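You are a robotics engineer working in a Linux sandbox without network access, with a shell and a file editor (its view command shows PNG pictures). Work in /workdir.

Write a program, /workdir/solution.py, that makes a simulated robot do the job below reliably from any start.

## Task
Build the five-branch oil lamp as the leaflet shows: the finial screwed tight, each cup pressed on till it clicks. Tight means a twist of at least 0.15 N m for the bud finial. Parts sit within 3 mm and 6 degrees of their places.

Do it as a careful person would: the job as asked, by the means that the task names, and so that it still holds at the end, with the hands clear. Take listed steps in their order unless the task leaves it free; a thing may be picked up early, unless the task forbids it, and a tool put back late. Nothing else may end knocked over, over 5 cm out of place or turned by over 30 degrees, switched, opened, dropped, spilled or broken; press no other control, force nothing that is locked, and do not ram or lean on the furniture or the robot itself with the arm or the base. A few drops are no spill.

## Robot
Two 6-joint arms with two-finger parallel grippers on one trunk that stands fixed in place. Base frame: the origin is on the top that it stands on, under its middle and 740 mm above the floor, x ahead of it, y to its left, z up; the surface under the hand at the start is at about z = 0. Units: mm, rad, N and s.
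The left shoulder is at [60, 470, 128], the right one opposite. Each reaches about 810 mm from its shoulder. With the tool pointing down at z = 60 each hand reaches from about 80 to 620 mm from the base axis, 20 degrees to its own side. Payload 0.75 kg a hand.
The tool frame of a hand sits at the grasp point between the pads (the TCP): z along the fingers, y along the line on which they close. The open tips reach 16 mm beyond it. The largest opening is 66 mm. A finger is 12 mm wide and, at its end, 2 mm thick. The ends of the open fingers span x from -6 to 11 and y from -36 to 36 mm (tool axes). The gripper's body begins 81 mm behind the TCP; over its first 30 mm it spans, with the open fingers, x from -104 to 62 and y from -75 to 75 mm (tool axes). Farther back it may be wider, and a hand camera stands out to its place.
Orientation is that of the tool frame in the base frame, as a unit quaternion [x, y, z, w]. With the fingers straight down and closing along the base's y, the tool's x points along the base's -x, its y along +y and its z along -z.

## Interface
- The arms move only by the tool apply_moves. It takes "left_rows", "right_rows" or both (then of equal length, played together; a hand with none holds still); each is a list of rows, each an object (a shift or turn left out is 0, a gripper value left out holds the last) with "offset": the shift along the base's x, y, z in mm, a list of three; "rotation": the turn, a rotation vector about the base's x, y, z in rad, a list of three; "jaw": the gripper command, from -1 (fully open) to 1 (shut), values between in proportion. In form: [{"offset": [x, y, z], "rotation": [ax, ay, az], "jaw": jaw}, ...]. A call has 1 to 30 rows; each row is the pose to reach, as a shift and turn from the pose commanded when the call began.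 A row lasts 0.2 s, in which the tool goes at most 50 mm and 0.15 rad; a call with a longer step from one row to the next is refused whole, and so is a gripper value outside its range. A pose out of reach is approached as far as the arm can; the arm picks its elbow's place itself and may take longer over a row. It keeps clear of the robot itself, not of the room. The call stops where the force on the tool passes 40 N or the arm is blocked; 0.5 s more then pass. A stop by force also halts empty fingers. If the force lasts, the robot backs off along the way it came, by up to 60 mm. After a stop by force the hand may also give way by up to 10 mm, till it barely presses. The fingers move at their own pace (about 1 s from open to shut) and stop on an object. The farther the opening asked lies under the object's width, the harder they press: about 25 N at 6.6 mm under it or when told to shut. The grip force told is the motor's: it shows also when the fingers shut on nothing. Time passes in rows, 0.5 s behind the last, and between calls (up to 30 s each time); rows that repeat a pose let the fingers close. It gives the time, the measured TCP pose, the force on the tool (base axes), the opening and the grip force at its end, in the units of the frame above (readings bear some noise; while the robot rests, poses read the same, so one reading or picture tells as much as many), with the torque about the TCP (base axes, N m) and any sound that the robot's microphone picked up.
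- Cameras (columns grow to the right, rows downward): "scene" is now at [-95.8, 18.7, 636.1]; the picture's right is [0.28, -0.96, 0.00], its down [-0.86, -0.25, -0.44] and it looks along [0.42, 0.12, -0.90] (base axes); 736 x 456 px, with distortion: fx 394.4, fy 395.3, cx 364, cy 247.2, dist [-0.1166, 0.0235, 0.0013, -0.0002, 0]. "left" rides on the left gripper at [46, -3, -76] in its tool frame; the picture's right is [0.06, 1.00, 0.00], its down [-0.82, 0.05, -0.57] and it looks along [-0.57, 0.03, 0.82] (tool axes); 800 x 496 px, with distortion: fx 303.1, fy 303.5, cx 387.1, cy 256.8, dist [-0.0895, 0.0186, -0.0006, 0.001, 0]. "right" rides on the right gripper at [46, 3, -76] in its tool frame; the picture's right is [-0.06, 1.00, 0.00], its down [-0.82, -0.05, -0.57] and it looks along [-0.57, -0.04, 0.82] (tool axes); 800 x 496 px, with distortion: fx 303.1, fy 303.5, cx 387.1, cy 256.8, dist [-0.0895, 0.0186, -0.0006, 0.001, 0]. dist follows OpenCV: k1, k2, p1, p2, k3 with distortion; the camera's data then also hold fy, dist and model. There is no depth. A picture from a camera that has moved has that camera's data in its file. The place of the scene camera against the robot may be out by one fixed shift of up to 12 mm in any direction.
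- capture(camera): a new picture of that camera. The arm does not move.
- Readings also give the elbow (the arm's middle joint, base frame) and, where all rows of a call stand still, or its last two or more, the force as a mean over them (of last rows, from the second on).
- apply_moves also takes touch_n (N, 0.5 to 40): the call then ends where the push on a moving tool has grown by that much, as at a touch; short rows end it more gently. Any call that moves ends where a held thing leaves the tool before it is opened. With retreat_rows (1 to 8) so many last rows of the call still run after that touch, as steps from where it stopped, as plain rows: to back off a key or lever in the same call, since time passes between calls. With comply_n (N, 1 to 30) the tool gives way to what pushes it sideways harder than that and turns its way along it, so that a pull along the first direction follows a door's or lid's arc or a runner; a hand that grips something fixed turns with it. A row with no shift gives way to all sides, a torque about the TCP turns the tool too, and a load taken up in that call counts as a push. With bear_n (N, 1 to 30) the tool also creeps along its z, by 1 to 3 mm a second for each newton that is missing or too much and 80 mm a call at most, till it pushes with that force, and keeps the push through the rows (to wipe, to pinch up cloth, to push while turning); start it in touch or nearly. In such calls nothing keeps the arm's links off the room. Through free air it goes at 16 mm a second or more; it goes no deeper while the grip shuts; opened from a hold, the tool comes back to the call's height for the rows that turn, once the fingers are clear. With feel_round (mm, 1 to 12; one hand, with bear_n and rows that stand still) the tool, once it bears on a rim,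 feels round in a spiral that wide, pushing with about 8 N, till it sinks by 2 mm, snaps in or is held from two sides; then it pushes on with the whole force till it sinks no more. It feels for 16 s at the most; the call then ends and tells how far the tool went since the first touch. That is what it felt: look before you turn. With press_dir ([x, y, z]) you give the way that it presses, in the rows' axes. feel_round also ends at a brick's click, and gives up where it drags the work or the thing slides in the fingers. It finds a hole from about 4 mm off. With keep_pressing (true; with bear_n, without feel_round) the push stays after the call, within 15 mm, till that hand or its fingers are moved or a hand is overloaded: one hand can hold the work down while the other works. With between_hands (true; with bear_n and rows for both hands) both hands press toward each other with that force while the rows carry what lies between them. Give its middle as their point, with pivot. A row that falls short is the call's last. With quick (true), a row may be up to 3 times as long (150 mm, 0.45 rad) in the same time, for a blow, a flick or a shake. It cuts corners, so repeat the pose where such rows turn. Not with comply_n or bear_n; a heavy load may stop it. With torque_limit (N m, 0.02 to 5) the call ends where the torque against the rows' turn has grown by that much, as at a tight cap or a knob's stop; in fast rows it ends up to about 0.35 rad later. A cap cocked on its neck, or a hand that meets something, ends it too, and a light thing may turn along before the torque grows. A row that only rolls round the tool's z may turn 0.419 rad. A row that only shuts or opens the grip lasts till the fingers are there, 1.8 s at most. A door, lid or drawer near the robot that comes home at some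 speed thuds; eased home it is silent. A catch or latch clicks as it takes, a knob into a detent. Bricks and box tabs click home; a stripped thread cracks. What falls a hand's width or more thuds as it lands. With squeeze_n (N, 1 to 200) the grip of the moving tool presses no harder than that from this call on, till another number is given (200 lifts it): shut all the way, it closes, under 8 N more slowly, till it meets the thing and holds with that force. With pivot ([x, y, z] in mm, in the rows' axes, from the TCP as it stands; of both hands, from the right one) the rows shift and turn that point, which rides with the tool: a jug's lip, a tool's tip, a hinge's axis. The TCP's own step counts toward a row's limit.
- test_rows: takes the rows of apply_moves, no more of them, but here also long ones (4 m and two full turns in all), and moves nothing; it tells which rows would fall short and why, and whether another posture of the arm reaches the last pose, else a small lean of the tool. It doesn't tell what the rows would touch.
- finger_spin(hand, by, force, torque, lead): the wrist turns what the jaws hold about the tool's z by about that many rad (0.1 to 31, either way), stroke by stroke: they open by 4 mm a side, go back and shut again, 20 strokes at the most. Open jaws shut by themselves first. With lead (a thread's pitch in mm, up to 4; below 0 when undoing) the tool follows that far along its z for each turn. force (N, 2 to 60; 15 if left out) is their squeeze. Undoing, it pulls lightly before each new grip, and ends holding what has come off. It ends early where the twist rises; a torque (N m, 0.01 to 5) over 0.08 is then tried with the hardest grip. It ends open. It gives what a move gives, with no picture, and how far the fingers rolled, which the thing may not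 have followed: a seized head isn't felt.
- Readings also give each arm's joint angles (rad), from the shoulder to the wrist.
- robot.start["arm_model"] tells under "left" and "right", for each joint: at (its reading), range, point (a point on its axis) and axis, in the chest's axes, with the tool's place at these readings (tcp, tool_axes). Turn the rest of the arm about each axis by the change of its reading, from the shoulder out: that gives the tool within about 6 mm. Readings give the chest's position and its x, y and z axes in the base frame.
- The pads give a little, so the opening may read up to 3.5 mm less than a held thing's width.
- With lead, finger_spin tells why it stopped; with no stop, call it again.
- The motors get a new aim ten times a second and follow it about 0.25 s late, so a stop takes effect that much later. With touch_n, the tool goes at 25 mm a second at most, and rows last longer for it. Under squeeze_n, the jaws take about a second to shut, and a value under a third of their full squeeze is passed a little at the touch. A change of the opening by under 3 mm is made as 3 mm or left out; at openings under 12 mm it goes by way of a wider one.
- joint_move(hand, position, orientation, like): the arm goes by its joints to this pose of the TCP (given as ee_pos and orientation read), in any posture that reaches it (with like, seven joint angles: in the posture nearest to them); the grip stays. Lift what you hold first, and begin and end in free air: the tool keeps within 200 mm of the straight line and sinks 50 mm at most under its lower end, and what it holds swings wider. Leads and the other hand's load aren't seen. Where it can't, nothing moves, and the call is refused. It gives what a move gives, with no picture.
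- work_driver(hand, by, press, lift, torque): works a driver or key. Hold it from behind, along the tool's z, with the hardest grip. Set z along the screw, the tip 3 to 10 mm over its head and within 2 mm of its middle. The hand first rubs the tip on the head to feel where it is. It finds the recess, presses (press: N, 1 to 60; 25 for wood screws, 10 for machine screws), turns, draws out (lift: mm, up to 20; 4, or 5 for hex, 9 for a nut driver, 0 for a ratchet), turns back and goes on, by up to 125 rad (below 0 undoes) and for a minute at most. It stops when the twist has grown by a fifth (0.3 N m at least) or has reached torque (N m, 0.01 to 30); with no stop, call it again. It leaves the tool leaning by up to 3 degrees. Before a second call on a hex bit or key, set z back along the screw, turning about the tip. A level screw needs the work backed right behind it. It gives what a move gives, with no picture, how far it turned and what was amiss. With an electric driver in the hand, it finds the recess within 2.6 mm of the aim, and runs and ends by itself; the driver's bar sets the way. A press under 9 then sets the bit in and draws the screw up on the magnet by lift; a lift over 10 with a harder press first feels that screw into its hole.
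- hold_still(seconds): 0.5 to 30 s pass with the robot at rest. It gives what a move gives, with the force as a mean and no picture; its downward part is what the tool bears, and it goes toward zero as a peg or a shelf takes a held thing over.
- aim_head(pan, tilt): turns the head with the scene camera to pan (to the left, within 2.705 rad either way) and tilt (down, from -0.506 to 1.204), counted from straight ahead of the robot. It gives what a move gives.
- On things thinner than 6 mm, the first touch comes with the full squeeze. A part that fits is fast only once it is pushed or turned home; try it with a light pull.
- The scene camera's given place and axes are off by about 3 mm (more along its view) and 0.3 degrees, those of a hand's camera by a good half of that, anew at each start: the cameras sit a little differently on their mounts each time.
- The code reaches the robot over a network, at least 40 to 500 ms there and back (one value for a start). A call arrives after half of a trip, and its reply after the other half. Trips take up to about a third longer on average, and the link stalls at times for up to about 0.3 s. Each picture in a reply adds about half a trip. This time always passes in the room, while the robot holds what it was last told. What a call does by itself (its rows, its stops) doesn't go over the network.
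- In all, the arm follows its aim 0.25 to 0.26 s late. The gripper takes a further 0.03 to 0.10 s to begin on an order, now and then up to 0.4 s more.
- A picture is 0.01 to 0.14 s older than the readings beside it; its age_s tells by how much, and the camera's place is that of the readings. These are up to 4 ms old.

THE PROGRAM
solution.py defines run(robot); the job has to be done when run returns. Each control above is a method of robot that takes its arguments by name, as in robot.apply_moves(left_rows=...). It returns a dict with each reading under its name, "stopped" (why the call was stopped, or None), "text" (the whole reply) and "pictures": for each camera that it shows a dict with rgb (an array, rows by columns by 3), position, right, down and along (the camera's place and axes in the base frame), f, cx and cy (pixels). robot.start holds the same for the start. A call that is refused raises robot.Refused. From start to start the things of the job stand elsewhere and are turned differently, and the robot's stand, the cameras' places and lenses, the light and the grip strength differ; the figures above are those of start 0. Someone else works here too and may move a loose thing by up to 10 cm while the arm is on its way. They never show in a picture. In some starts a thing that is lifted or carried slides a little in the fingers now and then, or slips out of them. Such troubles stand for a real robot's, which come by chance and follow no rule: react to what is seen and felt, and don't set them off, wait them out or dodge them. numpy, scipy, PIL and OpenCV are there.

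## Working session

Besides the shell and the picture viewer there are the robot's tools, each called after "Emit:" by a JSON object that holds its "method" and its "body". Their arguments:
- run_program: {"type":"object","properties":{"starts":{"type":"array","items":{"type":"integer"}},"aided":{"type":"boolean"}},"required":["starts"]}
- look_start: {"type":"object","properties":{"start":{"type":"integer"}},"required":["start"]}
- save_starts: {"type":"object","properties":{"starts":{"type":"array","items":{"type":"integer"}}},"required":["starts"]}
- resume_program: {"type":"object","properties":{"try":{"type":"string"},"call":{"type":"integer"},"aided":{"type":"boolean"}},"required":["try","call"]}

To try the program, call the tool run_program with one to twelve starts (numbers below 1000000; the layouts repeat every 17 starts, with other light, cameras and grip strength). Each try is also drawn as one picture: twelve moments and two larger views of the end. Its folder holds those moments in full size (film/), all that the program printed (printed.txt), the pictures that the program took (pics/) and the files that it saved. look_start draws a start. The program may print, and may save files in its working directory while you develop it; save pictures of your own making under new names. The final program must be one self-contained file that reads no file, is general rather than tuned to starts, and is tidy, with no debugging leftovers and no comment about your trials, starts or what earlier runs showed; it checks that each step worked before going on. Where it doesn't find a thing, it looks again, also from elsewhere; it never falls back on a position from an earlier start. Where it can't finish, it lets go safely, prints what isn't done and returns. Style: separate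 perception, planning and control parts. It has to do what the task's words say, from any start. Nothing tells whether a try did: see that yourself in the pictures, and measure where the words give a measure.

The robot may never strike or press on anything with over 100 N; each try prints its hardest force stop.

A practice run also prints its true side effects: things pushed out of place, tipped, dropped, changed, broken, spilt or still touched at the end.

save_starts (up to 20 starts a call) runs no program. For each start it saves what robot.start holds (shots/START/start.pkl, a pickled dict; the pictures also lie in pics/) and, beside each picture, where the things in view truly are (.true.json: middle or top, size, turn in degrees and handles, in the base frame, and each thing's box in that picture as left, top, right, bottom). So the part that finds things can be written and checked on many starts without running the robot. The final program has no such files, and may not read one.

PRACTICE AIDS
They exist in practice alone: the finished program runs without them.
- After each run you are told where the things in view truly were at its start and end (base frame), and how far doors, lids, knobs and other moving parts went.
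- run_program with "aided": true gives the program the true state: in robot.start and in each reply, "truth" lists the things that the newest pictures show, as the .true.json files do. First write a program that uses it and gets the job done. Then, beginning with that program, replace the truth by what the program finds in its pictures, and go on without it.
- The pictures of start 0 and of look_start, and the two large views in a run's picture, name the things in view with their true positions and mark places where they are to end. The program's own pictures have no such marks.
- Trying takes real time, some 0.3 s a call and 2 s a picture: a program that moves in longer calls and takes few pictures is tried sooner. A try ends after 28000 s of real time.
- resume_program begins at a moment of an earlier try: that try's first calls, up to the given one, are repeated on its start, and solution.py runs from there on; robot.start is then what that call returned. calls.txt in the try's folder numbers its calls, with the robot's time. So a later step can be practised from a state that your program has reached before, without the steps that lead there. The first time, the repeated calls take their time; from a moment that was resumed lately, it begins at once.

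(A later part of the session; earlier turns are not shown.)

```bash
cd /workdir; cat dev/lib0.py dev/arm1.py; cat solution.py; cat dev/shapeba.py
```

```text
import numpy as np, time, pickle, cv2
from scipy.spatial.transform import Rotation as Rot
np.set_printoptions(precision=2,suppress=True,linewidth=170)
SIDE={'left':-1,'right':1}
def rx(a): c,s=np.cos(a),np.sin(a); return np.array([[1,0,0],[0,c,-s],[0,s,c]])
def ry(a): c,s=np.cos(a),np.sin(a); return np.array([[c,0,s],[0,1,0],[-s,0,c]])
def rz(a): c,s=np.cos(a),np.sin(a); return np.array([[c,-s,0],[s,c,0],[0,0,1]])
def rv(w): return Rot.from_rotvec(w).as_matrix()
def lg(R): return Rot.from_matrix(R).as_rotvec()
L1=np.hypot(300,59.55); A1=np.arctan2(59.55,300); L2=300.; L3=199.7
def sh(h): return np.array([60.,-470*SIDE[h],128])
def fk(h,q):
    s=SIDE[h]; R0=rz(s*q[0]); e=sh(h)+R0@ry(q[1]+A1)@[0,0,L1]
    R2=R0@ry(q[1]+q[2]); w=e+R2[:,2]*L2
    R=R2@rz(s*q[3])@ry(q[4])@rz(s*q[5])
    return w+R[:,2]*L3,R
def ik(h,p,R):
    s=SIDE[h]; w=p-R[:,2]*L3-sh(h); a=np.arctan2(w[1],w[0]); r=np.hypot(*w[:2]); d=np.linalg.norm(w)
    if d>L1+L2: return None
    b=np.arccos((d*d-L1*L1-L2*L2)/(2*L1*L2))
    u=np.arctan2(r,w[2])-np.arctan2(L2*np.sin(b),L1+L2*np.cos(b))
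    M=(rz(a)@ry(u+b)).T@R
    return np.array([s*a,u-A1,b+A1,s*np.arctan2(M[1,2],M[0,2]),np.arccos(np.clip(M[2,2],-1,1)),s*np.arctan2(M[2,1],-M[2,0])])
def tool(az,tilt=0,roll=0):
    "az: heading that the camera looks to; tilt: fingers lean toward it"
    return rz(az)@ry(np.pi-tilt)@rz(roll)
def azim(h,p): d=np.asarray(p)[:2]-sh(h)[:2]; return np.arctan2(d[1],d[0])
class Dev:
    def __init__(s,robot):
        s.r=robot; s.last=robot.start; s.log=[]; s.truth=robot.start.get('truth')
        s.cmd={h:s.pose(h) for h in SIDE}
    def pose(s,h): return np.array(s.last[h+'_ee_pos'],float),Rot.from_quat(s.last[h+'_orientation']).as_matrix()
    def q(s,h): return np.delete(s.last[h+'_joint angles'],2)
    def rows(s,h,rows,**k):
        r=s.r.apply_moves(**{h+'_rows':rows},**k); s.last=r
        if r['stopped'] or not r['text'].startswith('clock'): print('!!',r['stopped'],r['text'].split('clock')[0])
        ex=r['text'].split('head pan, tilt')[1].split('\n')[1:]
        if ex: print('++',ex)
        return r
    def move(s,h,p,R=None,jaw=None,step=30,hold=0,**k):
        p0,R0=s.cmd[h]; R=R0 if R is None else R; p=np.array(p,float); d=p-p0; w=lg(R@R0.T)
        n=int(max(np.linalg.norm(d)/step,np.linalg.norm(w)/0.14))+1
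        if n+hold>30:
            s.move(h,p0+d/2,rv(w/2)@R0,jaw,step); return s.move(h,p,R,jaw,step,hold,**k)
        rows=[dict(offset=list(d*min(1,(i+1)/n)),rotation=list(w*min(1,(i+1)/n))) for i in range(n+hold)]
        if jaw is not None: rows[0]['jaw']=jaw
        r=s.rows(h,rows,**k); s.cmd[h]=(p,R); return r
    def cap(s,c,tag=''):
        r=s.r.capture(camera=c); p=r['pictures'][c]
        s.log.append(dict(tag=tag,cam=c,pic=p,state={k:v for k,v in s.last.items() if k not in('pictures','text')},truth=r.get('truth')))
        return r
    def save(s): pickle.dump(s.log,open('log.pkl','wb'))
from core import *
from scipy.optimize import least_squares
import lib0
from models0 import M,BR
from cal1 import shapes,NAME
NAME=dict(NAME); NAME['scroll branch']='branch'
def FK(h,q):
    p,R=lib0.fk(h,q);T=shift(*p);T[:3,:3]=R;return T
def IK(h,T): return lib0.ik(h,T[:3,3],T[:3,:3])
def ok(q): return q is not None and -1.7<q[1]<1.2 and .42<q[2]<2.9 and abs(q[3])<2.9 and .2<q[4]<2.1 and abs(q[5])<3
def tool(p,az,tilt=0,roll=0): return shift(*p)@turn(z=az)@turn(y=np.pi-tilt)@turn(z=roll)
azim=lib0.azim
def truth_bodies(tr,S):
    B=[]
    for t in tr:
        n=NAME[t['name']]
        if n=='branch':
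            if t['tilt']!=15: continue
            T=shift(*t['centre'])@turn(z=np.radians(t['yaw']))@turn(y=np.radians(15))@shift(-36,0,-11)
        else: T=shift(*t['centre'][:2],t['foot_top_z'][0])@turn(z=np.radians(t['yaw']))
        B.append(Body(S[n],T))
    return B
class Dev:
    def __init__(s,robot,off=None):
        s.r=robot; s.last=robot.start; s.log=[]
        if 'left_ee_pos' not in s.last: s.last=robot.hold_still(seconds=.5)
        s.off=off or {'right':np.radians([1.18,.64,-.57,-3.36,.77,.14]),'left':np.radians([-2.08,-.76,.76,5.53,-.6,1.94])}
        s.aim={h:s.read(h) for h in s.off}
    def read(s,h):
        T=shift(*s.last[h+'_ee_pos']);T[:3,:3]=Rotation.from_quat(s.last[h+'_orientation']).as_matrix();return T
    def q(s,h): return IK(h,s.read(h))
    def pose(s,h): return FK(h,s.q(h)+s.off[h])
    def solve(s,h,T):
        q=IK(h,T); return None if q is None else q-s.off[h]
    def note(s,r):
        s.last=r
        if r['stopped'] or not r['text'].startswith('clock'): print('!!',r['stopped'],r['text'].split('clock')[0])
        ex=[l for l in r['text'].split('\n') if not l.startswith(('clock','left_','right_','chest','head','left j','right j','truth'))]
        if ex: print('++',[e[:400] for e in ex])
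        return r
    def play(s,h,poses,jaw=None,**k):
        for i in range(0,len(poses),30):
            rows=[]
            for T in poses[i:i+30]:
                d=difference(T,s.aim[h]); rows.append(dict(offset=list(d[:3]),rotation=list(d[3:])))
            if jaw is not None: rows[0]['jaw']=jaw
            r=s.note(s.r.apply_moves(**{h+'_rows':rows},**k)); s.aim[h]=T
        return r
    def go(s,h,T,jaw=None,step=35,hold=0,joint=False,**k):
        q=s.solve(h,T); assert ok(q),(h,q); G=FK(h,q); d=difference(G,s.aim[h]); q0=IK(h,s.aim[h])
        n=int(max(norm(d[:3])/step,norm(d[3:])/.12))+1
        if joint:
            n=max(int(n*1.3),int(abs(q-q0).sum()/.14))+1; P=[FK(h,q0+(q-q0)*(i+1)/n) for i in range(n)]
        else: P=[displaced(s.aim[h],d*(i+1)/n) for i in range(n)]
        return s.play(h,P+[G]*hold,jaw,**k)
    def settle(s,h,T,tol=.4,n=5,gain=1,say=False):
        G=FK(h,s.solve(h,T))
        for i in range(n+1):
            e=difference(G,s.read(h))
            if say: print('  settle',e*[1,1,1,1000,1000,1000])
            if norm(e[:3])<tol or i==n: break
            s.play(h,[displaced(s.aim[h],e*gain)])
    def jaw(s,h,j,**k): return s.play(h,[s.aim[h]],j,**k)
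    def cap(s,c,tag=''):
        r=s.r.capture(camera=c); p=r['pictures'][c]
        s.log.append(dict(tag=tag,cam=c,pic=p,state={k:v for k,v in s.last.items() if k not in('pictures','text','truth')},truth=r.get('truth')))
        s.truth=r.get('truth'); return r
    def save(s): pickle.dump(s.log,open('log.pkl','wb'))
import sys; sys.path.insert(0,'/workdir/dev')
from arm1 import *
def run(robot):
    d=Dev(robot)
    try: main(d)
    finally: d.save()
def main(d):
    other={'left':'right','right':'left'}
    def park(h): p=[300,-300*lib0.SIDE[h],250]; d.go(h,tool(p,azim(h,p)),joint=True)
    def look(h,P,back,tilt=1.0):
        T=tool(P,azim(h,P),tilt)@shift(46/89*back,0,-76/89*back); d.go(h,T,joint=True,hold=4)
    park('left')
    P=[360,-90,230]; d.go('right',tool(P,azim('right',P)),joint=True)
    look('left',[360,-90,270],150)
    a=azim('left',P)
    for da in (np.pi/2,np.pi,3*np.pi/2,0):
        d.go('right',tool(P,a+da),joint=True,hold=3); d.cap('left','hand')
    for j in (-.5,0,.5,1):
        d.jaw('right',j); print(j,d.last['right_opening']); d.cap('right','fingers')
    d.cap('left','hand'); d.jaw('right',-1)
    for h,name,c,z,az in (('right','cup',[389,-320],26,None),('right','bowl',[353,-202],24,None),('right','banded',[317,-132],45,None),('right','finial',[186,-161],32,None),('left','hub',[491,103],30,None),('left','branch',[209,234],24,np.radians(-129))):
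        o=other[h]; park(o)
        az=azim(h,c) if az is None else az
        d.go(h,tool([*c,90],az),joint=True); d.cap(h,name+' above')
        t=min(d.truth,key=lambda t:norm(np.array(t['centre'][:2])-c)); c=t['centre'][:2]; print(t)
        G=tool([*c,z],az); d.go(h,shift(z=10)@G); d.go(h,G,step=5); d.settle(h,G,say=True); d.cap(h,name+' at')
        d.jaw(h,1); print(name,d.last[h+'_opening'],d.last[h+'_gripper_force']); d.cap(h,name+' shut')
        d.go(h,shift(z=60)@G,step=15)
        P=[350,-130*lib0.SIDE[h],235]; a=azim(h,P)
        d.go(h,tool(P,a),joint=True)
        look(o,P,55); b=azim(o,P)
        d.go(h,tool(P,b+np.pi),joint=True,hold=3); d.cap(o,name+' shown'); d.cap(h,name+' held'); print([t for t in d.truth if t['centre'][2]>150])
        d.go(h,tool(P,b+np.pi+lib0.SIDE[h]*np.pi/2*-1),joint=True,hold=3); d.cap(o,name+' shown')
        d.go(h,tool(P,b+np.pi,0.6),joint=True,hold=3); d.cap(o,name+' shown')
        d.go(h,tool(P,a),joint=True); park(o)
        d.go(h,shift(z=60)@G,joint=True); d.go(h,shift(z=10)@G); d.go(h,shift(z=-2)@G,step=4); d.jaw(h,-1); d.go(h,shift(z=70)@G); park(h)
from arm1 import *
from rect import rect,handT
from cal4 import true,V,other
def finger(sign):
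    return Shape('finger',[Hull(*[(a,b,sign*c,sign*d,z) for a,b,c,d,z in L]) for L in ([(-2.5,7.5,0,2,16),(-16,21,2.5,22,-25),(-27,32,4.5,30,-58)],[(20,27,7,28,-40),(20,37,7,31,-50),(-20,36,7,31,-60),(-20,28,7,31,-66),(-20,28,7,31,-80)])])
FING={s:finger(s) for s in (-1,1)}
def fingers(l,h): return [Body(FING[s],true(l,h)@shift(0,s*l['state'][h+'_opening']/2,0)) for s in (-1,1)]
def build(O):
    S={}
    for n in ('bulb','banded','bowl','cup'): S[n]=Shape(n,[Lathe(O[n],dark=DK[n])])
    z=O['foot'][-1][1]
    S['foot']=Shape('foot',[Lathe(O['foot'],dark=DK['foot']),Lathe([(0,z),(3,z),(3,199),(2,200),(0,200)],brass=False)])
    S['hub']=Shape('hub',[Lathe(O['hub'],dark=DK['hub'])],sockets=[turn(z=i*2*np.pi/5)@shift(O['sock'][0][0],0,O['hub'][4][1]) for i in range(5)],socket_width=O['sock'][0][1])
    S['finial']=Shape('finial',[Lathe(O['collar']),Faceted(O['bud'],8)])
    S['branch']=Shape('branch',[Prism(O['bar'],O['half'][0][0]),Prism(O['tenon'],O['half'][0][1]),Lathe(O['disc'],66)])
    return S
DK=dict(foot=(5,),bulb=(12,),banded=(7,15),bowl=(12,),cup=(),hub=(7,))
KEYS=dict(foot=['foot'],bulb=['bulb'],banded=['banded'],bowl=['bowl'],cup=['cup'],hub=['hub'],finial=['collar','bud'],branch=['bar','tenon','disc'])
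O0={n:M[n]['o'] for n in ('foot','bulb','bowl','cup')}; O0.update(BR)
O0['banded']=[(3.4,0),(11.5,0),(11.5,4),(9,6),(9,12),(11.5,14),(10.5,16),(10.5,18),(10.5,34),(10.5,36),(11.5,38),(9,40),(9,46),(11.5,48),(11.5,52),(3.4,52)]
O0['hub']=[(3.4,0),(30,0),(31,1),(31,14),(30,15),(12,15),(12,31),(3.4,31)]
O0['collar']=[(0,0),(11,0),(8,12),(0,12)]; O0['bud']=[(0,12),(8,12),(13,17),(12.7,29),(1,52),(0,52)]
O0['cup']=[(0,0),(11,0),(11,1),(7,7),(21,15),(21,24),(21.5,25),(20.5,26),(19,26),(19,17),(0,12)]
O0['sock']=[(22,7)];O0['half']=[(5,3.2)]
O0={k:np.array(v,float) for k,v in O0.items()}
def collect(S):
    cases=[]
    for run in ('003_start6','005_start6'):
        L=pickle.load(open(f'/workdir/runs/{run}/log.pkl','rb'))
        for i,l in enumerate(L):
            tag=l['tag'];h=l['cam']
            if tag in('hand',) or tag.startswith('bowl ') and 'above' not in tag: continue
            hand=Frame(true(l,h)); v=V(l); v.attach(hand); v.screens=fingers(l,h)
            for s in v.screens: s.attach(hand)
            B=truth_bodies([t for t in l['truth'] if t['centre'][2]<110],S)
            if 'shown' in tag or 'held' in tag:
                g=h if 'held' in tag else other[h]
                if g!=h: v.screens+=fingers(l,g)
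                b=Body(S[tag.split()[0]],true(l,g)@grip); f=Fit([v],[b],[(b,b.doubt(2.5,.03))]).solve().refine(); B=[b]
            else:
                Fit([v],B,[(hand,hand.doubt(2,.008))]).solve()
            for b in B:
                if not v.shows(b.middle) or norm(b.middle-v.world[:3,3])>(330 if b.shape.name in('foot','bulb') else 215): continue
                f=Fit([v],[b],[(b,b.doubt(1.5,.02))],B).solve()
                if f.support()[0]>.5 and f.support()[1]>40: cases.append((run[:3]+f' {i}',v,b,B,'shown' in tag or 'held' in tag or 'shut' in tag))
            if 'shut' in tag: grip=inverse(hand.pose)@min(B,key=lambda b:norm(b.middle-hand.pose[:3,3])).pose
            v.slopes={}
    return cases
if __name__=='__main__':
    O={k:v.copy() for k,v in O0.items()}; S=build(O); cases=collect(S); print(len(cases))
    keys=list(O); off=dict(zip(keys,np.cumsum([0]+[O[k].size for k in keys]))); N=sum(O[k].size for k in keys)
    X0=np.concatenate([O0[k].ravel() for k in keys])
    for it,reach in enumerate((2.5,2,1.5,1.5,1.2,1,1,1)):
        H=np.zeros((N,N));g=np.zeros(N);sup={}
        for tag,v,b,B,free in cases:
            for x in B: x.shape=S[x.shape.name]
            U=[(b,b.doubt(1.5,[.03,.03,.05] if free else [.004,.004,.03],shift(*b.middle)))]
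            f=Fit([v],[b],U,B).refine(((2,reach),)); o=f.outlines[0]; o.match(reach); n=b.shape.name
            sup.setdefault(n,[]).append(f.support()[0])
            A=np.einsum('na,nak->nk',o.normals,o.motion(U)); G=np.einsum('na,nak->nk',o.normals,o.motion([(b,b.doubt(1,0))]))
            r=o.misses(); w=o.trust*o.lengths/(1+(r/(.5*reach))**2)
            J=np.zeros((len(r),N)); done=np.zeros(len(r),bool)
            for key,so in zip(KEYS[n],b.shape.solids):
                P=o.points
                if isinstance(so,Prism): flat=P[:,[0,2]]; Gf=G[:,[0,2]]; okk=abs(P[:,1])<so.half+1e-3
                else:
                    d=P[:,:2]-so.centre[:2]; rad=norm(d,axis=1); Gf=np.c_[(G[:,:2]*unit(d)).sum(1),G[:,2]]; okk=True
                    if isinstance(so,Faceted): a=np.arctan2(d[:,1],d[:,0])%(np.pi/4)-np.pi/8; rad=rad*np.cos(a)/np.cos(np.pi/8)
                    flat=np.c_[rad,P[:,2]]
                t=np.clip(((flat[:,None]-so.outline)*so.sides).sum(2)/(so.sides**2).sum(1),0,1)
                D=norm(flat[:,None]-so.outline-t[...,None]*so.sides,axis=2); k=D.argmin(1)
                for i in np.flatnonzero((D.min(1)<1e-3)&~done&okk):
                    a=off[key]+2*k[i]; c=off[key]+2*((k[i]+1)%len(so.outline)); J[i,a:a+2]+=Gf[i]*(1-t[i,k[i]]); J[i,c:c+2]+=Gf[i]*t[i,k[i]]; done[i]=True
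                    if isinstance(so,Prism) and abs(P[i,1])>so.half-1e-3: J[i,off['half']+(key=='tenon')]=G[i,1]*np.sign(P[i,1])
            if n=='hub':
                for i in np.flatnonzero(~done):
                    s=min(b.shape.sockets,key=lambda s:norm(s[:3,3]-o.points[i])); J[i,off['sock']]=G[i]@s[:3,0]; J[i,off['sock']+1]=G[i]@(o.points[i]-s[:3,3])/O['sock'][0][1]; J[i,off['hub']+9]=G[i,2]
            Haa=A.T@(A*w[:,None])+np.eye(A.shape[1]); Haj=A.T@(J*w[:,None]); K=np.linalg.solve(Haa,Haj)
            H+=J.T@(J*w[:,None])-Haj.T@K; g+=J.T@(w*r)-K.T@(A.T@(w*r)-f.state)
            if it<7: f.undo()
        X=np.concatenate([O[k].ravel() for k in keys])
        def con(c,val,sig):
            global H,g
            a=np.zeros(N)
            for i,x in c: a[i]=x
            H+=np.outer(a,a)/sig**2; g+=a*(val-a@X)/sig**2
        for i in range(N): con([(i,1)],X0[i],.7)
        for k in keys:
            if k in('sock','half'): continue
            P=O0[k];m=len(P)
            for i in range(m):
                for c in (0,1):
                    if P[i,c]==P[(i+1)%m,c]: con([(off[k]+2*i+c,1),(off[k]+2*((i+1)%m)+c,-1)],0,.003)
                    if P[i,c]==0: con([(off[k]+2*i+c,1)],0,.003)
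                    elif P[i,c]==P[:,c].max() and k in('foot','bulb','banded','bowl','cup','hub','bud','disc') and (k,c)!=('foot',1): con([(off[k]+2*i+c,1)],P[i,c],.03)
        con([(off['tenon'],1),(off['tenon']+2,1)],0,.1)
        X=X+np.linalg.solve(H,g)
        O={k:X[off[k]:off[k]+O[k].size].reshape(-1,2).round(2)+0. for k in keys}; S=build(O)
        print({n:(len(s),round(float(np.mean(s)),2)) for n,s in sup.items()})
    for k in keys: print(k,[tuple(round(float(x),1) for x in p) for p in O[k]])
    pickle.dump(O,open('/workdir/tmp/O.pkl','wb')); ims=[];lab=[]
    for n in KEYS:
        C=sorted([c for c in cases if c[2].shape.name==n],key=lambda c:norm(c[2].middle-c[1].world[:3,3]))
        for tag,v,b,B,free in [C[i] for i in dict(branch=(0,1,3,4,5),finial=(1,3,5),bulb=(0,),foot=(0,1,2)).get(n,(0,min(4,len(C)-1)))]:
            b.shape=S[n]; f=Fit([v],[b],[(b,b.doubt(1,.02))],B).refine(); ims.append(zoom(v,f.outlines,b.points[b.shape.points[:,2]<60]));lab.append(tag)
    mont(ims,4,'/workdir/tmp/a.png',lab)
```

View /workdir/start0/pics/000_scene.png

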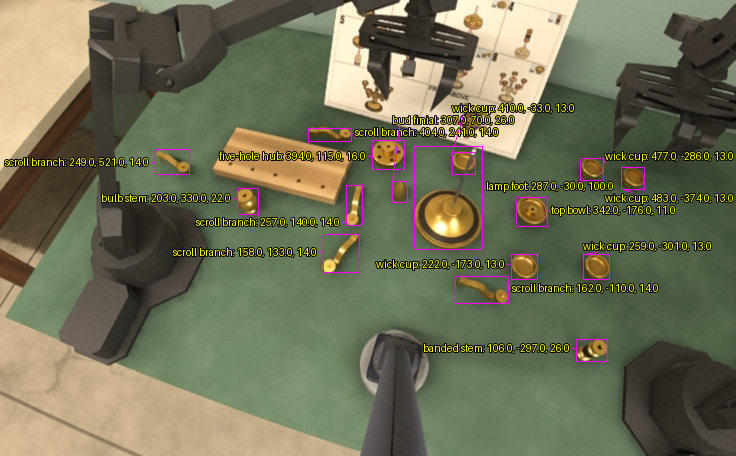

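View /workdir/tmp/a.png

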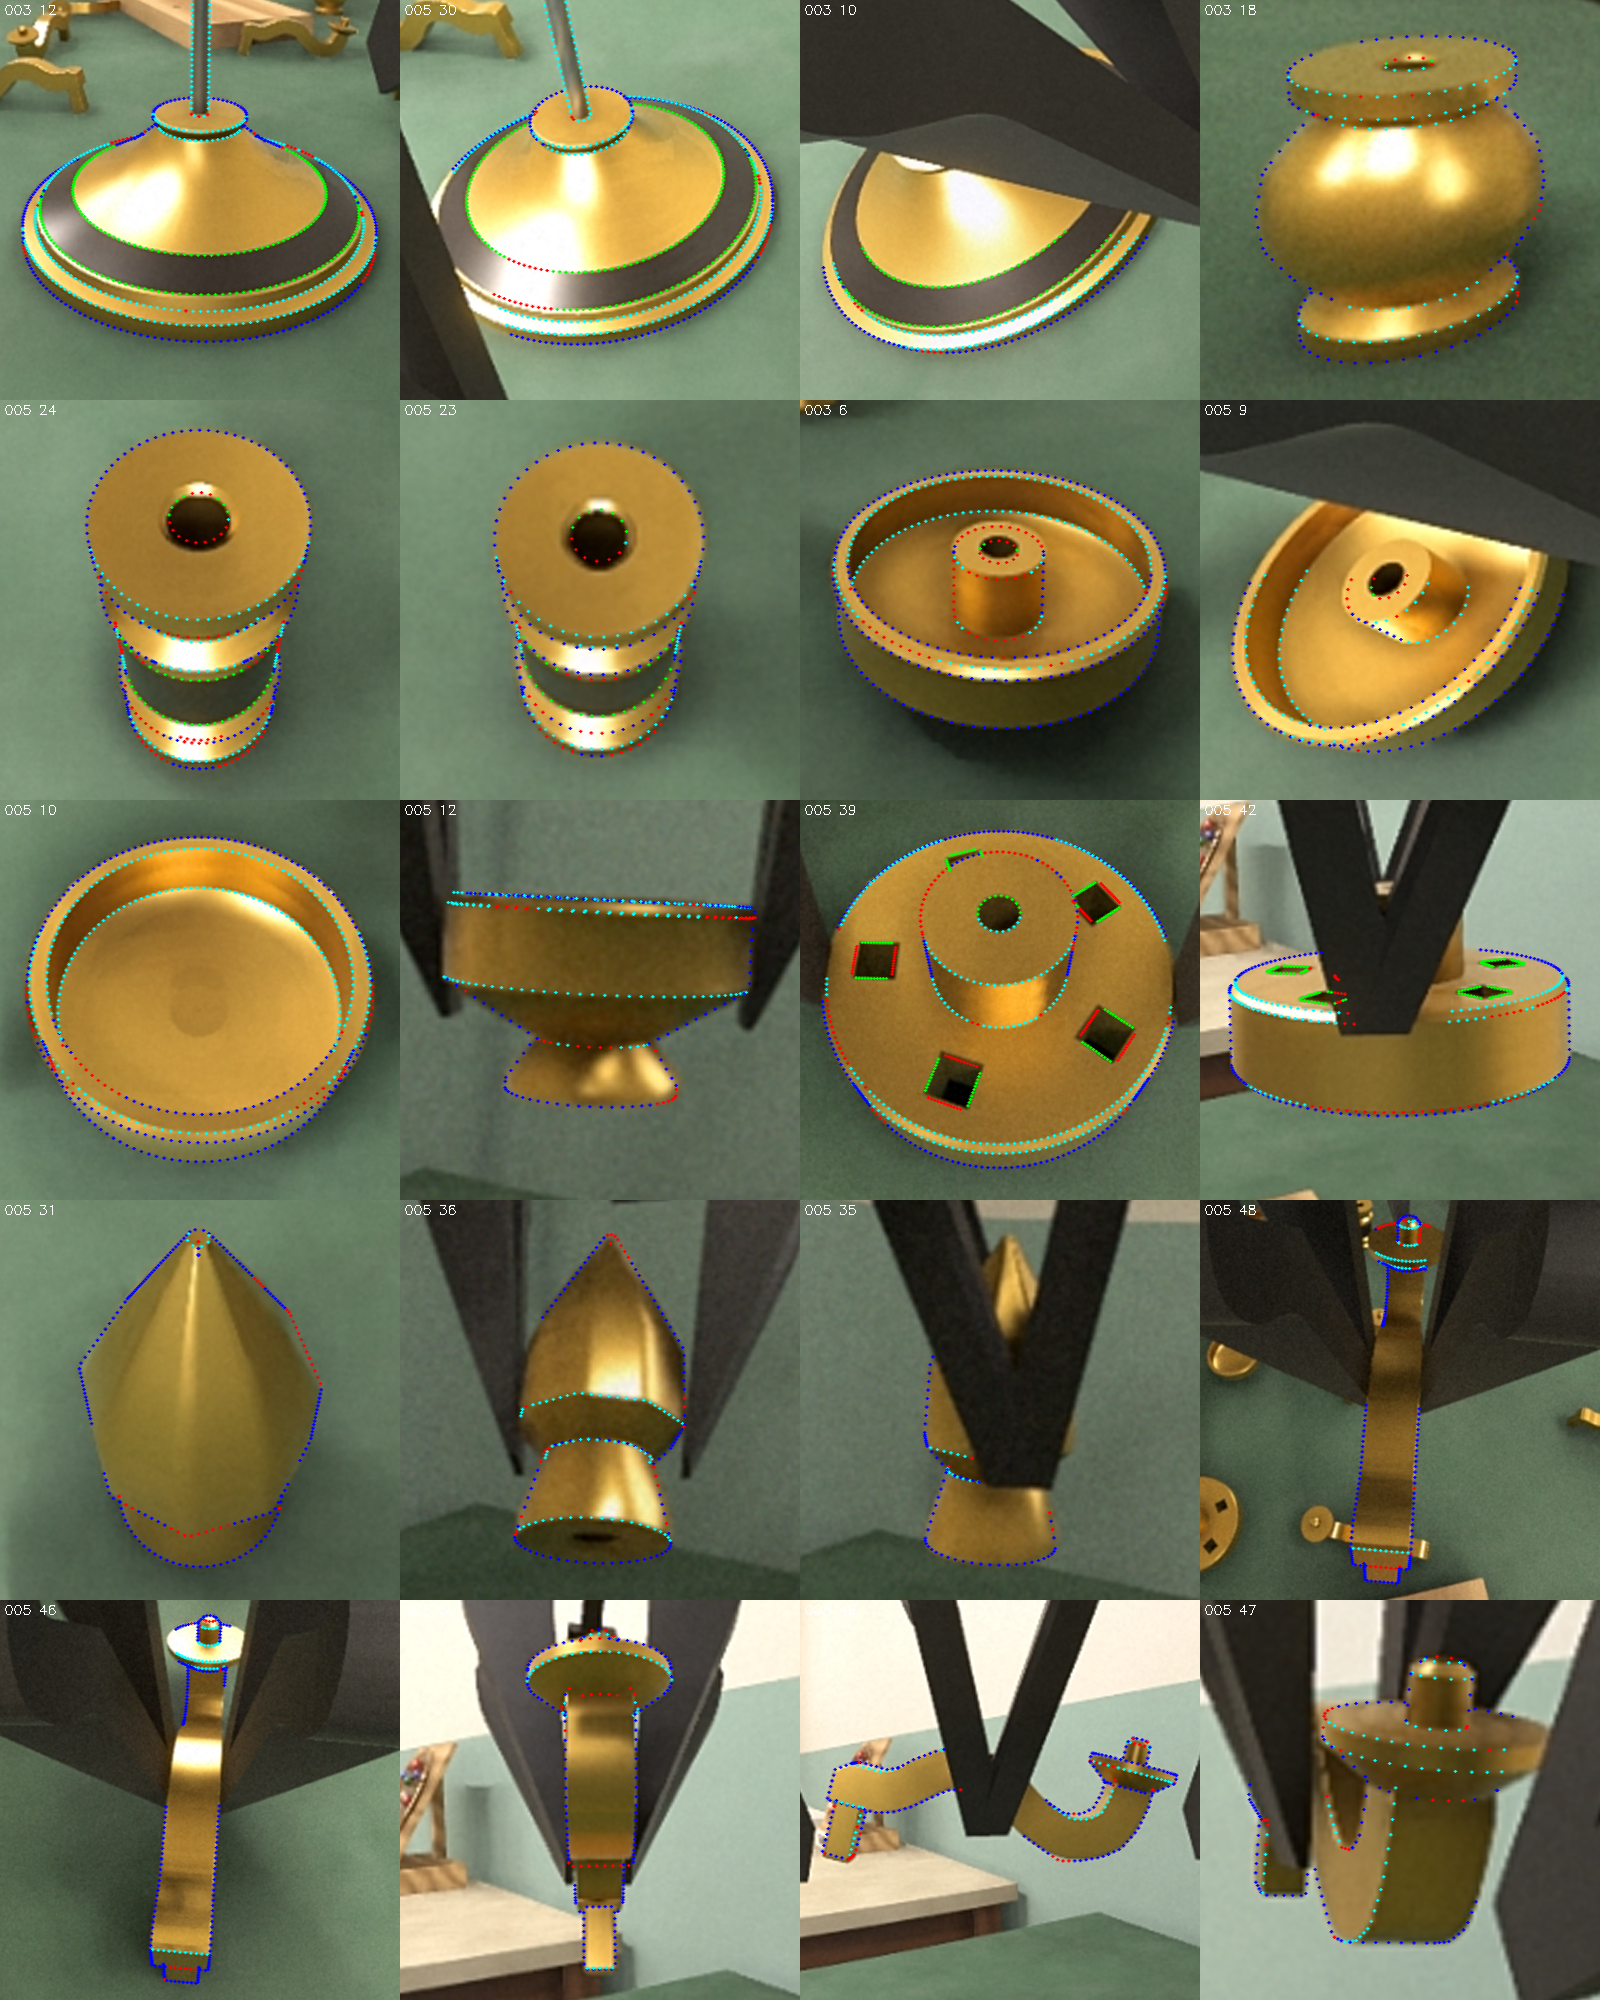

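View /workdir/tmp/g0.png

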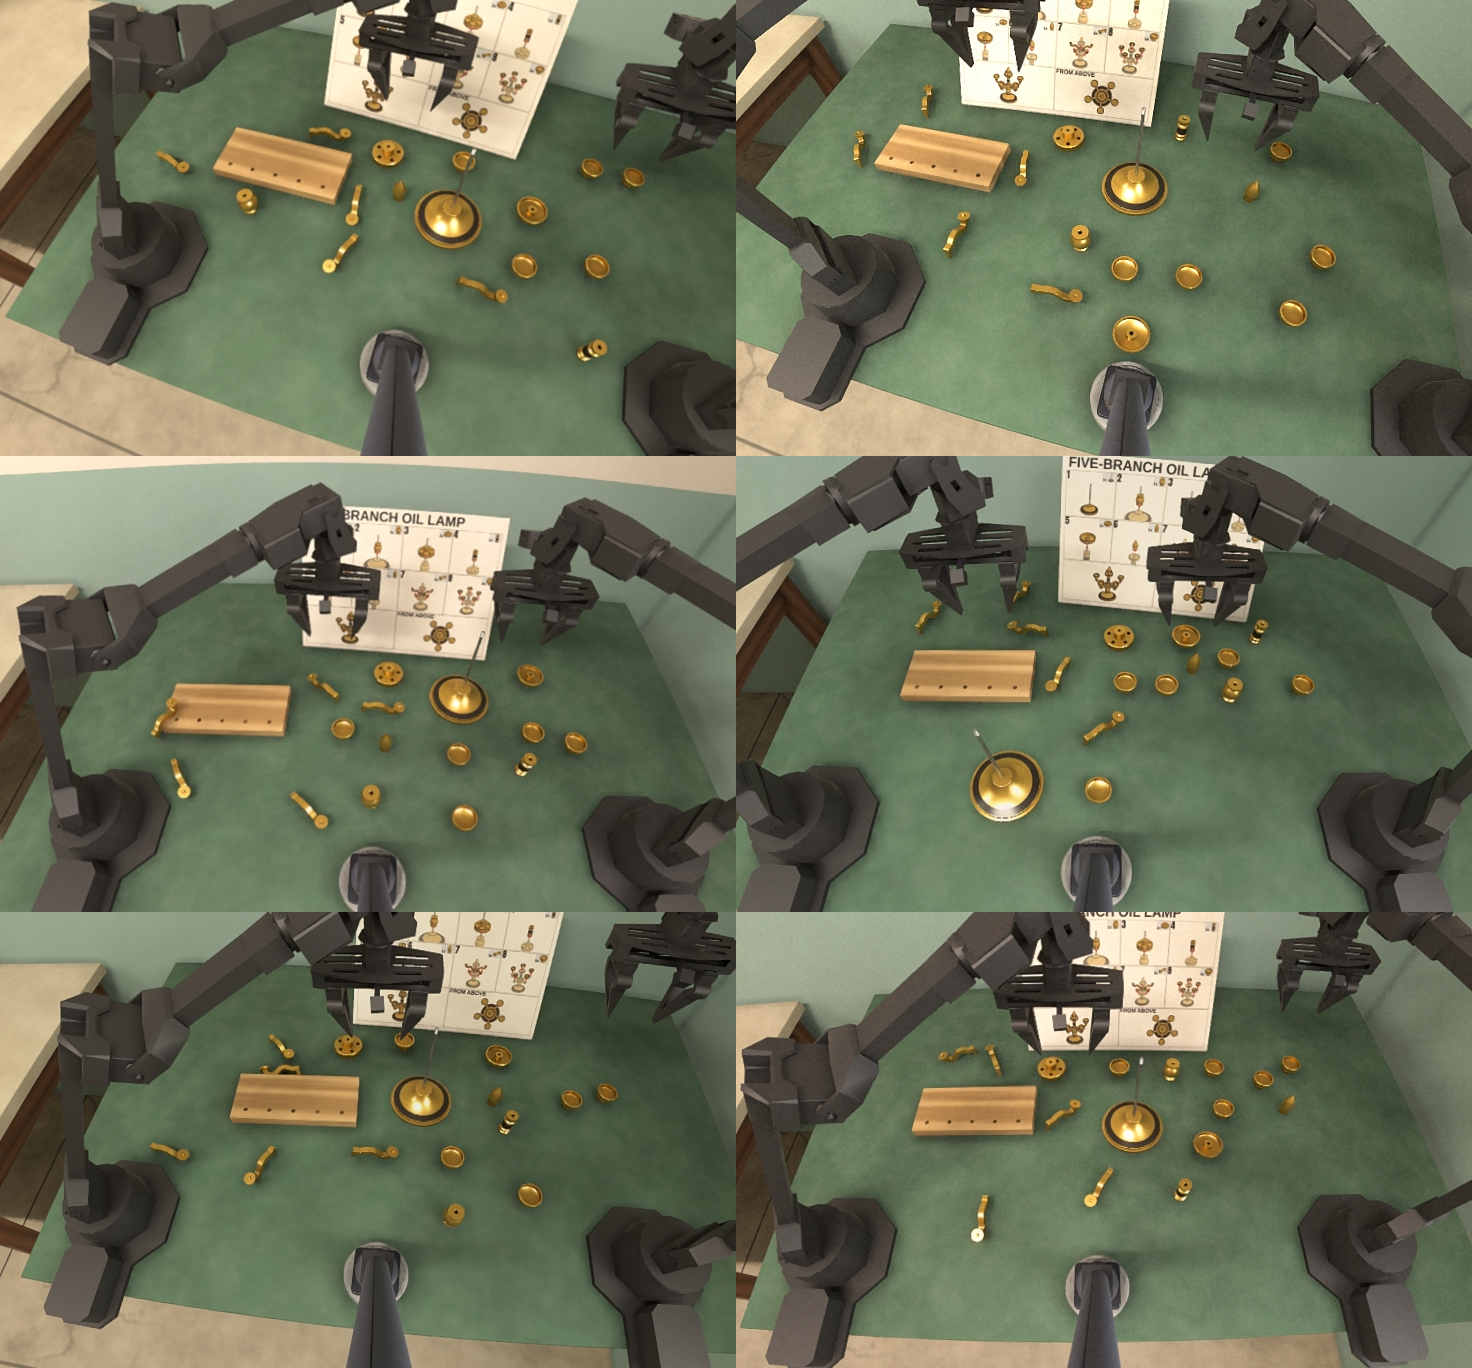

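```bash
cd /workdir; cat dev/mont.py dev/cal1.py dev/cal4.py dev/rect.py; ls shots/6 shots/6/pics runs/005_start6 runs/005_start6/film; cat shots/6/pics/*scene*.true.json | head -c 3000
```

```text
import cv2,numpy as np
def mont(ims,cols,path,labels=None,scale=1):
    h=max(i.shape[0] for i in ims); w=max(i.shape[1] for i in ims)
    rows=(len(ims)+cols-1)//cols; g=np.zeros((rows*h,cols*w,3),np.uint8)
    for k,i in enumerate(ims):
        if i.ndim==2: i=np.dstack([i]*3)
        y,x=k//cols*h,k%cols*w; g[y:y+i.shape[0],x:x+i.shape[1]]=i
        if labels: cv2.putText(g,str(labels[k]),(x+4,y+int(14/scale)),0,0.45/scale,(255,255,255),max(1,int(round(1/scale))))
    if scale!=1: g=cv2.resize(g,None,fx=scale,fy=scale,interpolation=cv2.INTER_AREA if scale<1 else cv2.INTER_CUBIC)
    cv2.imwrite(path,g[...,::-1])
from core import *
from models0 import M
NAME={'lamp foot':'foot','bulb stem':'bulb','five-hole hub':'hub','banded stem':'banded','top bowl':'bowl','bud finial':'finial','wick cup':'cup'}
def shapes(M,sr=23,sw=6.6):
    S={}
    for n,m in M.items():
        so=[Lathe(m['o'],dark=m['dark'])];k={}
        if n=='foot': so.append(Lathe([(0,m['o'][-1][1]),(3,m['o'][-1][1]),(3,199),(2,200),(0,200)],brass=False))
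        if n=='hub': k=dict(sockets=[turn(z=i*2*np.pi/5)@shift(sr,0,m['o'][4][1]) for i in range(5)],socket_width=sw)
        S[n]=Shape(n,so,**k)
    return S
if __name__=='__main__':
    S=shapes(M); L=pickle.load(open('/workdir/runs/003_start6/log.pkl','rb')); ims=[];out=[]
    for i,l in enumerate(L):
        h=l['cam'];T=shift(*l['state'][h+'_ee_pos']);T[:3,:3]=Rotation.from_quat(l['state'][h+'_orientation']).as_matrix()
        hand=Frame(T); v=View(l['pic'],inverse(T)@camera_pose(l['pic']),hand)
        B=[Body(S[NAME[t['name']]],shift(*t['centre'][:2])@turn(z=np.radians(t['yaw']))) for t in l['truth'] if t['name'] in NAME]
        t=time.time(); f=Fit([v],B,[(hand,hand.doubt(4,[.04,.04,.08]))]).solve(tries=3000).refine()
        print(i,l['tag'],to_twist(inverse(T)@hand.pose)*[1,1,1,57.3,57.3,57.3],np.array(f.support()),round(time.time()-t,2)); out.append(hand.pose)
        if i in (7,9,12,18,19,22): ims.append(overlay(v,f.outlines,1))
    mont(ims,2,'/workdir/tmp/a.png'); pickle.dump(out,open('/workdir/tmp/poses1.pkl','wb'))
from arm1 import *
from rect import rect,handT
OFF={'right':np.radians([1.18,.64,-.57,-3.36,.77,.14]),'left':np.radians([-2.08,-.76,.76,5.53,-.6,1.94])}
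def true(l,h): return FK(h,IK(h,handT(l,h))+OFF[h])
def V(l): h=l['cam']; return View(l['pic'],true(l,h)@inverse(handT(l))@camera_pose(l['pic']))
other={'left':'right','right':'left'}
def allshapes(M,BR,**k):
    S=shapes(M,**k); S['branch']=Shape('branch',[Prism(BR['bar'],5),Prism(BR['tenon'],BR['tenon'][1][0]),Lathe(BR['disc'],66)]); return S
if __name__=='__main__':
    L=pickle.load(open('/workdir/runs/005_start6/log.pkl','rb')); S=allshapes(M,BR)
    ims=[]
    g=lambda im: np.uint8(255*(im/255)**.55)
    for i,F in ((2,shift()),(42,shift(0,35,0)),(1,turn(z=np.pi/2)),(40,turn(z=np.pi/2))):
        l=L[i];v=V(l);T=true(l,other[l['cam']]); 
        if i==42: F=shift(0,35*np.sign(apply(inverse(T),v.world[:3,3])[1]),0)
        ims.append(g(rect(v,T@F,(-125,95),(-220,30),3.6,10)))
    mont(ims,2,'/workdir/tmp/a.png'); ims=[]
    for i,n,z in ((12,'cup',26),(26,'banded',45),(33,'finial',32),(40,'hub',30),(15,'cup',26),(29,'banded',45),(36,'finial',32),(43,'hub',30)):
        l=L[i];v=V(l);T=true(l,other[l['cam']])
        b=Body(S[n],T@shift(z=z)@turn(y=np.pi)); f=Fit([v],[b],[(b,b.doubt(3,[.03,.03,0]))]).solve().refine(); print(n,f.support(),to_twist(inverse(T)@b.pose@turn(y=np.pi)))
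        a=heading(apply(inverse(b.pose),v.world[:3,3]))
        if i in(15,29,36,43): ims.append(zoom(v,[],b.points,400))
        else: ims.append(rect(v,b.pose@turn(z=a+np.pi/2),(-6,34),(-6,58),10,poly=[M[n]['o']]))
    mont(ims,4,'/workdir/tmp/b.png')
from core import *
def rect(v,F,xr,zr,k=10,grid=5,poly=None):
    xs=np.arange(xr[0],xr[1],1/k); zs=np.arange(zr[1],zr[0],-1/k); X,Z=np.meshgrid(xs,zs)
    u=v.project(apply(F,np.dstack([X,0*X,Z])))
    im=cv2.remap(v.rgb,np.float32(u[...,0]),np.float32(u[...,1]),cv2.INTER_CUBIC)
    for x in range(int(np.ceil(xr[0]/grid))*grid,int(xr[1]),grid):
        for z in range(int(np.ceil(zr[0]/grid))*grid,int(zr[1]),grid):
            p=(int(round((x-xr[0])*k)),int(round((zr[1]-z)*k)))
            cv2.circle(im,p,2 if x%10==0 and z%10==0 else 1,(0,0,255) if x and z else (255,0,0),-1)
            if x%10==0 and z==0: cv2.putText(im,str(x),(p[0]-8,im.shape[0]-3),0,.4,(255,255,255))
            if z%10==0 and x==0: cv2.putText(im,str(z),(0,p[1]+4),0,.4,(255,255,255))
    for P in poly or []:
        cv2.polylines(im,[np.int32((np.array(P)-[xr[0],zr[1]])*[k,-k]*16)],True,(255,0,255),1,cv2.LINE_AA,4)
    return im
def handT(l,h=None):
    h=h or l['cam'];T=shift(*l['state'][h+'_ee_pos']);T[:3,:3]=Rotation.from_quat(l['state'][h+'_orientation']).as_matrix();return T
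if __name__=='__main__':
    L=pickle.load(open('/workdir/runs/003_start6/log.pkl','rb')); P=pickle.load(open('/workdir/tmp/poses1.pkl','rb'))
    def V(i): return View(L[i]['pic'],P[i]@inverse(handT(L[i]))@camera_pose(L[i]['pic']))
    ims=[]
    for i,c,yaw in ((28,[209,234,14],-129),(23,[374,145,14],-28),(26,[209,234,14],-129)):
        F=shift(*c)@turn(z=np.radians(yaw))@turn(y=np.radians(15))@shift(-37,0,-11); v=V(i)
        s=np.sign(apply(inverse(F),v.world[:3,3])[1])
        ims.append(rect(v,F@shift(0,4*s,0),(-12,86),(-18,40),8))
    for i in (24,26):
        F=shift(280,355,8)@turn(z=np.radians(-176))@turn(y=-0.05)@turn(x=np.radians(83))@shift(-37,0,-11); v=V(i)
        ims.append(rect(v,F@shift(0,4,0),(-12,86),(-18,40),8))
    def lat(i,c,r,h,k):
        v=V(i); a=heading(v.world[:3,3]-[*c,0]); return rect(v,shift(*c)@turn(z=a+np.pi/2),(-r,r),(-8,h),k)
    ims.append(lat(3,[200,-12],65,60,6))
    mont(ims,2,'/workdir/tmp/a.png')
runs/005_start6:
calls.txt
film
film.png
log.pkl
pics
printed.txt
solution.py

runs/005_start6/film:
00_0s.png
01_28s.png
02_48s.png
03_77s.png
04_100s.png
05_123s.png
06_158s.png
07_191s.png
08_242s.png
09_306s.png
10_369s.png
11_462s.png

shots/6:
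pics
start.pkl

shots/6/pics:
000_left.json
000_left.png
000_left.true.json
000_right.json
000_right.png
000_right.true.json
000_scene.json
000_scene.png
000_scene.true.json
{"time_s": 0.0, "things": [{"name": "lamp foot", "centre": [200.0, -12.0, 100.0], "size": [124.0, 124.0, 200.0], "yaw": 55.0, "tilt": 0, "foot_top_z": [0.0, 200.0], "box": [375, 244, 446, 341]}, {"name": "bulb stem", "centre": [503.0, 254.0, 22.0], "size": [36.0, 36.0, 44.0], "yaw": 129.0, "tilt": 0, "foot_top_z": [0.0, 44.0], "box": [303, 141, 320, 165]}, {"name": "five-hole hub", "centre": [491.0, 103.0, 16.0], "size": [62.0, 62.0, 31.0], "yaw": -92.0, "tilt": 0, "foot_top_z": [0.0, 31.0], "box": [364, 160, 392, 186]}, {"name": "banded stem", "centre": [317.0, -132.0, 26.0], "size": [23.0, 23.0, 52.0], "yaw": -136.0, "tilt": 0, "foot_top_z": [0.0, 52.0], "box": [476, 242, 495, 267]}, {"name": "top bowl", "centre": [353.0, -202.0, 11.0], "size": [57.0, 57.0, 22.0], "yaw": 13.0, "tilt": 0, "foot_top_z": [0.0, 22.0], "box": [506, 234, 536, 262]}, {"name": "scroll branch", "centre": [374.0, 145.0, 14.0], "size": [82.0, 22.0, 46.0], "yaw": -28.0, "tilt": 15, "foot_top_z": [-19.0, 46.0], "box": [330, 193, 362, 227]}, {"name": "scroll branch", "centre": [164.0, 133.0, 14.0], "size": [82.0, 22.0, 46.0], "yaw": 141.0, "tilt": 15, "foot_top_z": [-19.0, 46.0], "box": [302, 288, 346, 322]}, {"name": "scroll branch", "centre": [280.0, 355.0, 8.0], "size": [82.0, 22.0, 46.0], "yaw": -176.0, "tilt": 83, "foot_top_z": [-8.0, 23.0], "box": [224, 213, 241, 249]}, {"name": "scroll branch", "centre": [343.0, 8.0, 14.0], "size": [82.0, 22.0, 46.0], "yaw": -124.0, "tilt": 15, "foot_top_z": [-19.0, 46.0], "box": [394, 218, 430, 248]}, {"name": "scroll branch", "centre": [209.0, 234.0, 14.0], "size": [82.0, 22.0, 46.0], "yaw":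 -129.0, "tilt": 15, "foot_top_z": [-19.0, 46.0], "box": [263, 253, 294, 289]}, {"name": "bud finial", "centre": [186.0, -161.0, 26.0], "size": [26.0, 26.0, 52.0], "yaw": 12.0, "tilt": 0, "foot_top_z": [0.0, 52.0], "box": [488, 317, 506, 336]}, {"name": "wick cup", "centre": [395.0, -87.0, 13.0], "size": [43.0, 43.0, 26.0], "yaw": 165.0, "tilt": 0, "foot_top_z": [0.0, 26.0], "box": [452, 208, 475, 230]}, {"name": "wick cup", "centre": [389.0, -320.0, 13.0], "size": [43.0, 43.0, 26.0], "yaw": -147.0, "tilt": 0, "foot_top_z": [0.0, 26.0], "box": [569, 232, 593, 253]}, {"name": "wick cup", "centre": [448.0, -14.0, 13.0], "size": [43.0, 43.0, 26.0], "yaw": 81.0, "tilt": 0, "foot_top_z": [0.0, 26.0], "box": [419, 183, 441, 203]}, {"name": "wick cup", "centre": [229.0, -322.0, 13.0], "size": [43.0, 43.0, 26.0], "yaw": 139.0, "tilt": 0, "foot_top_z": [0.0, 26.0], "box": [575, 306, 602, 332]}, {"name": "wick cup", "centre": [470.0, -365.0, 13.0], "size": [43.0, 43.0, 26.0], "yaw": -177.0, "tilt": 0, "foot_top_z": [0.0, 26.0], "box": [587, 204, 610, 224]}]}
```

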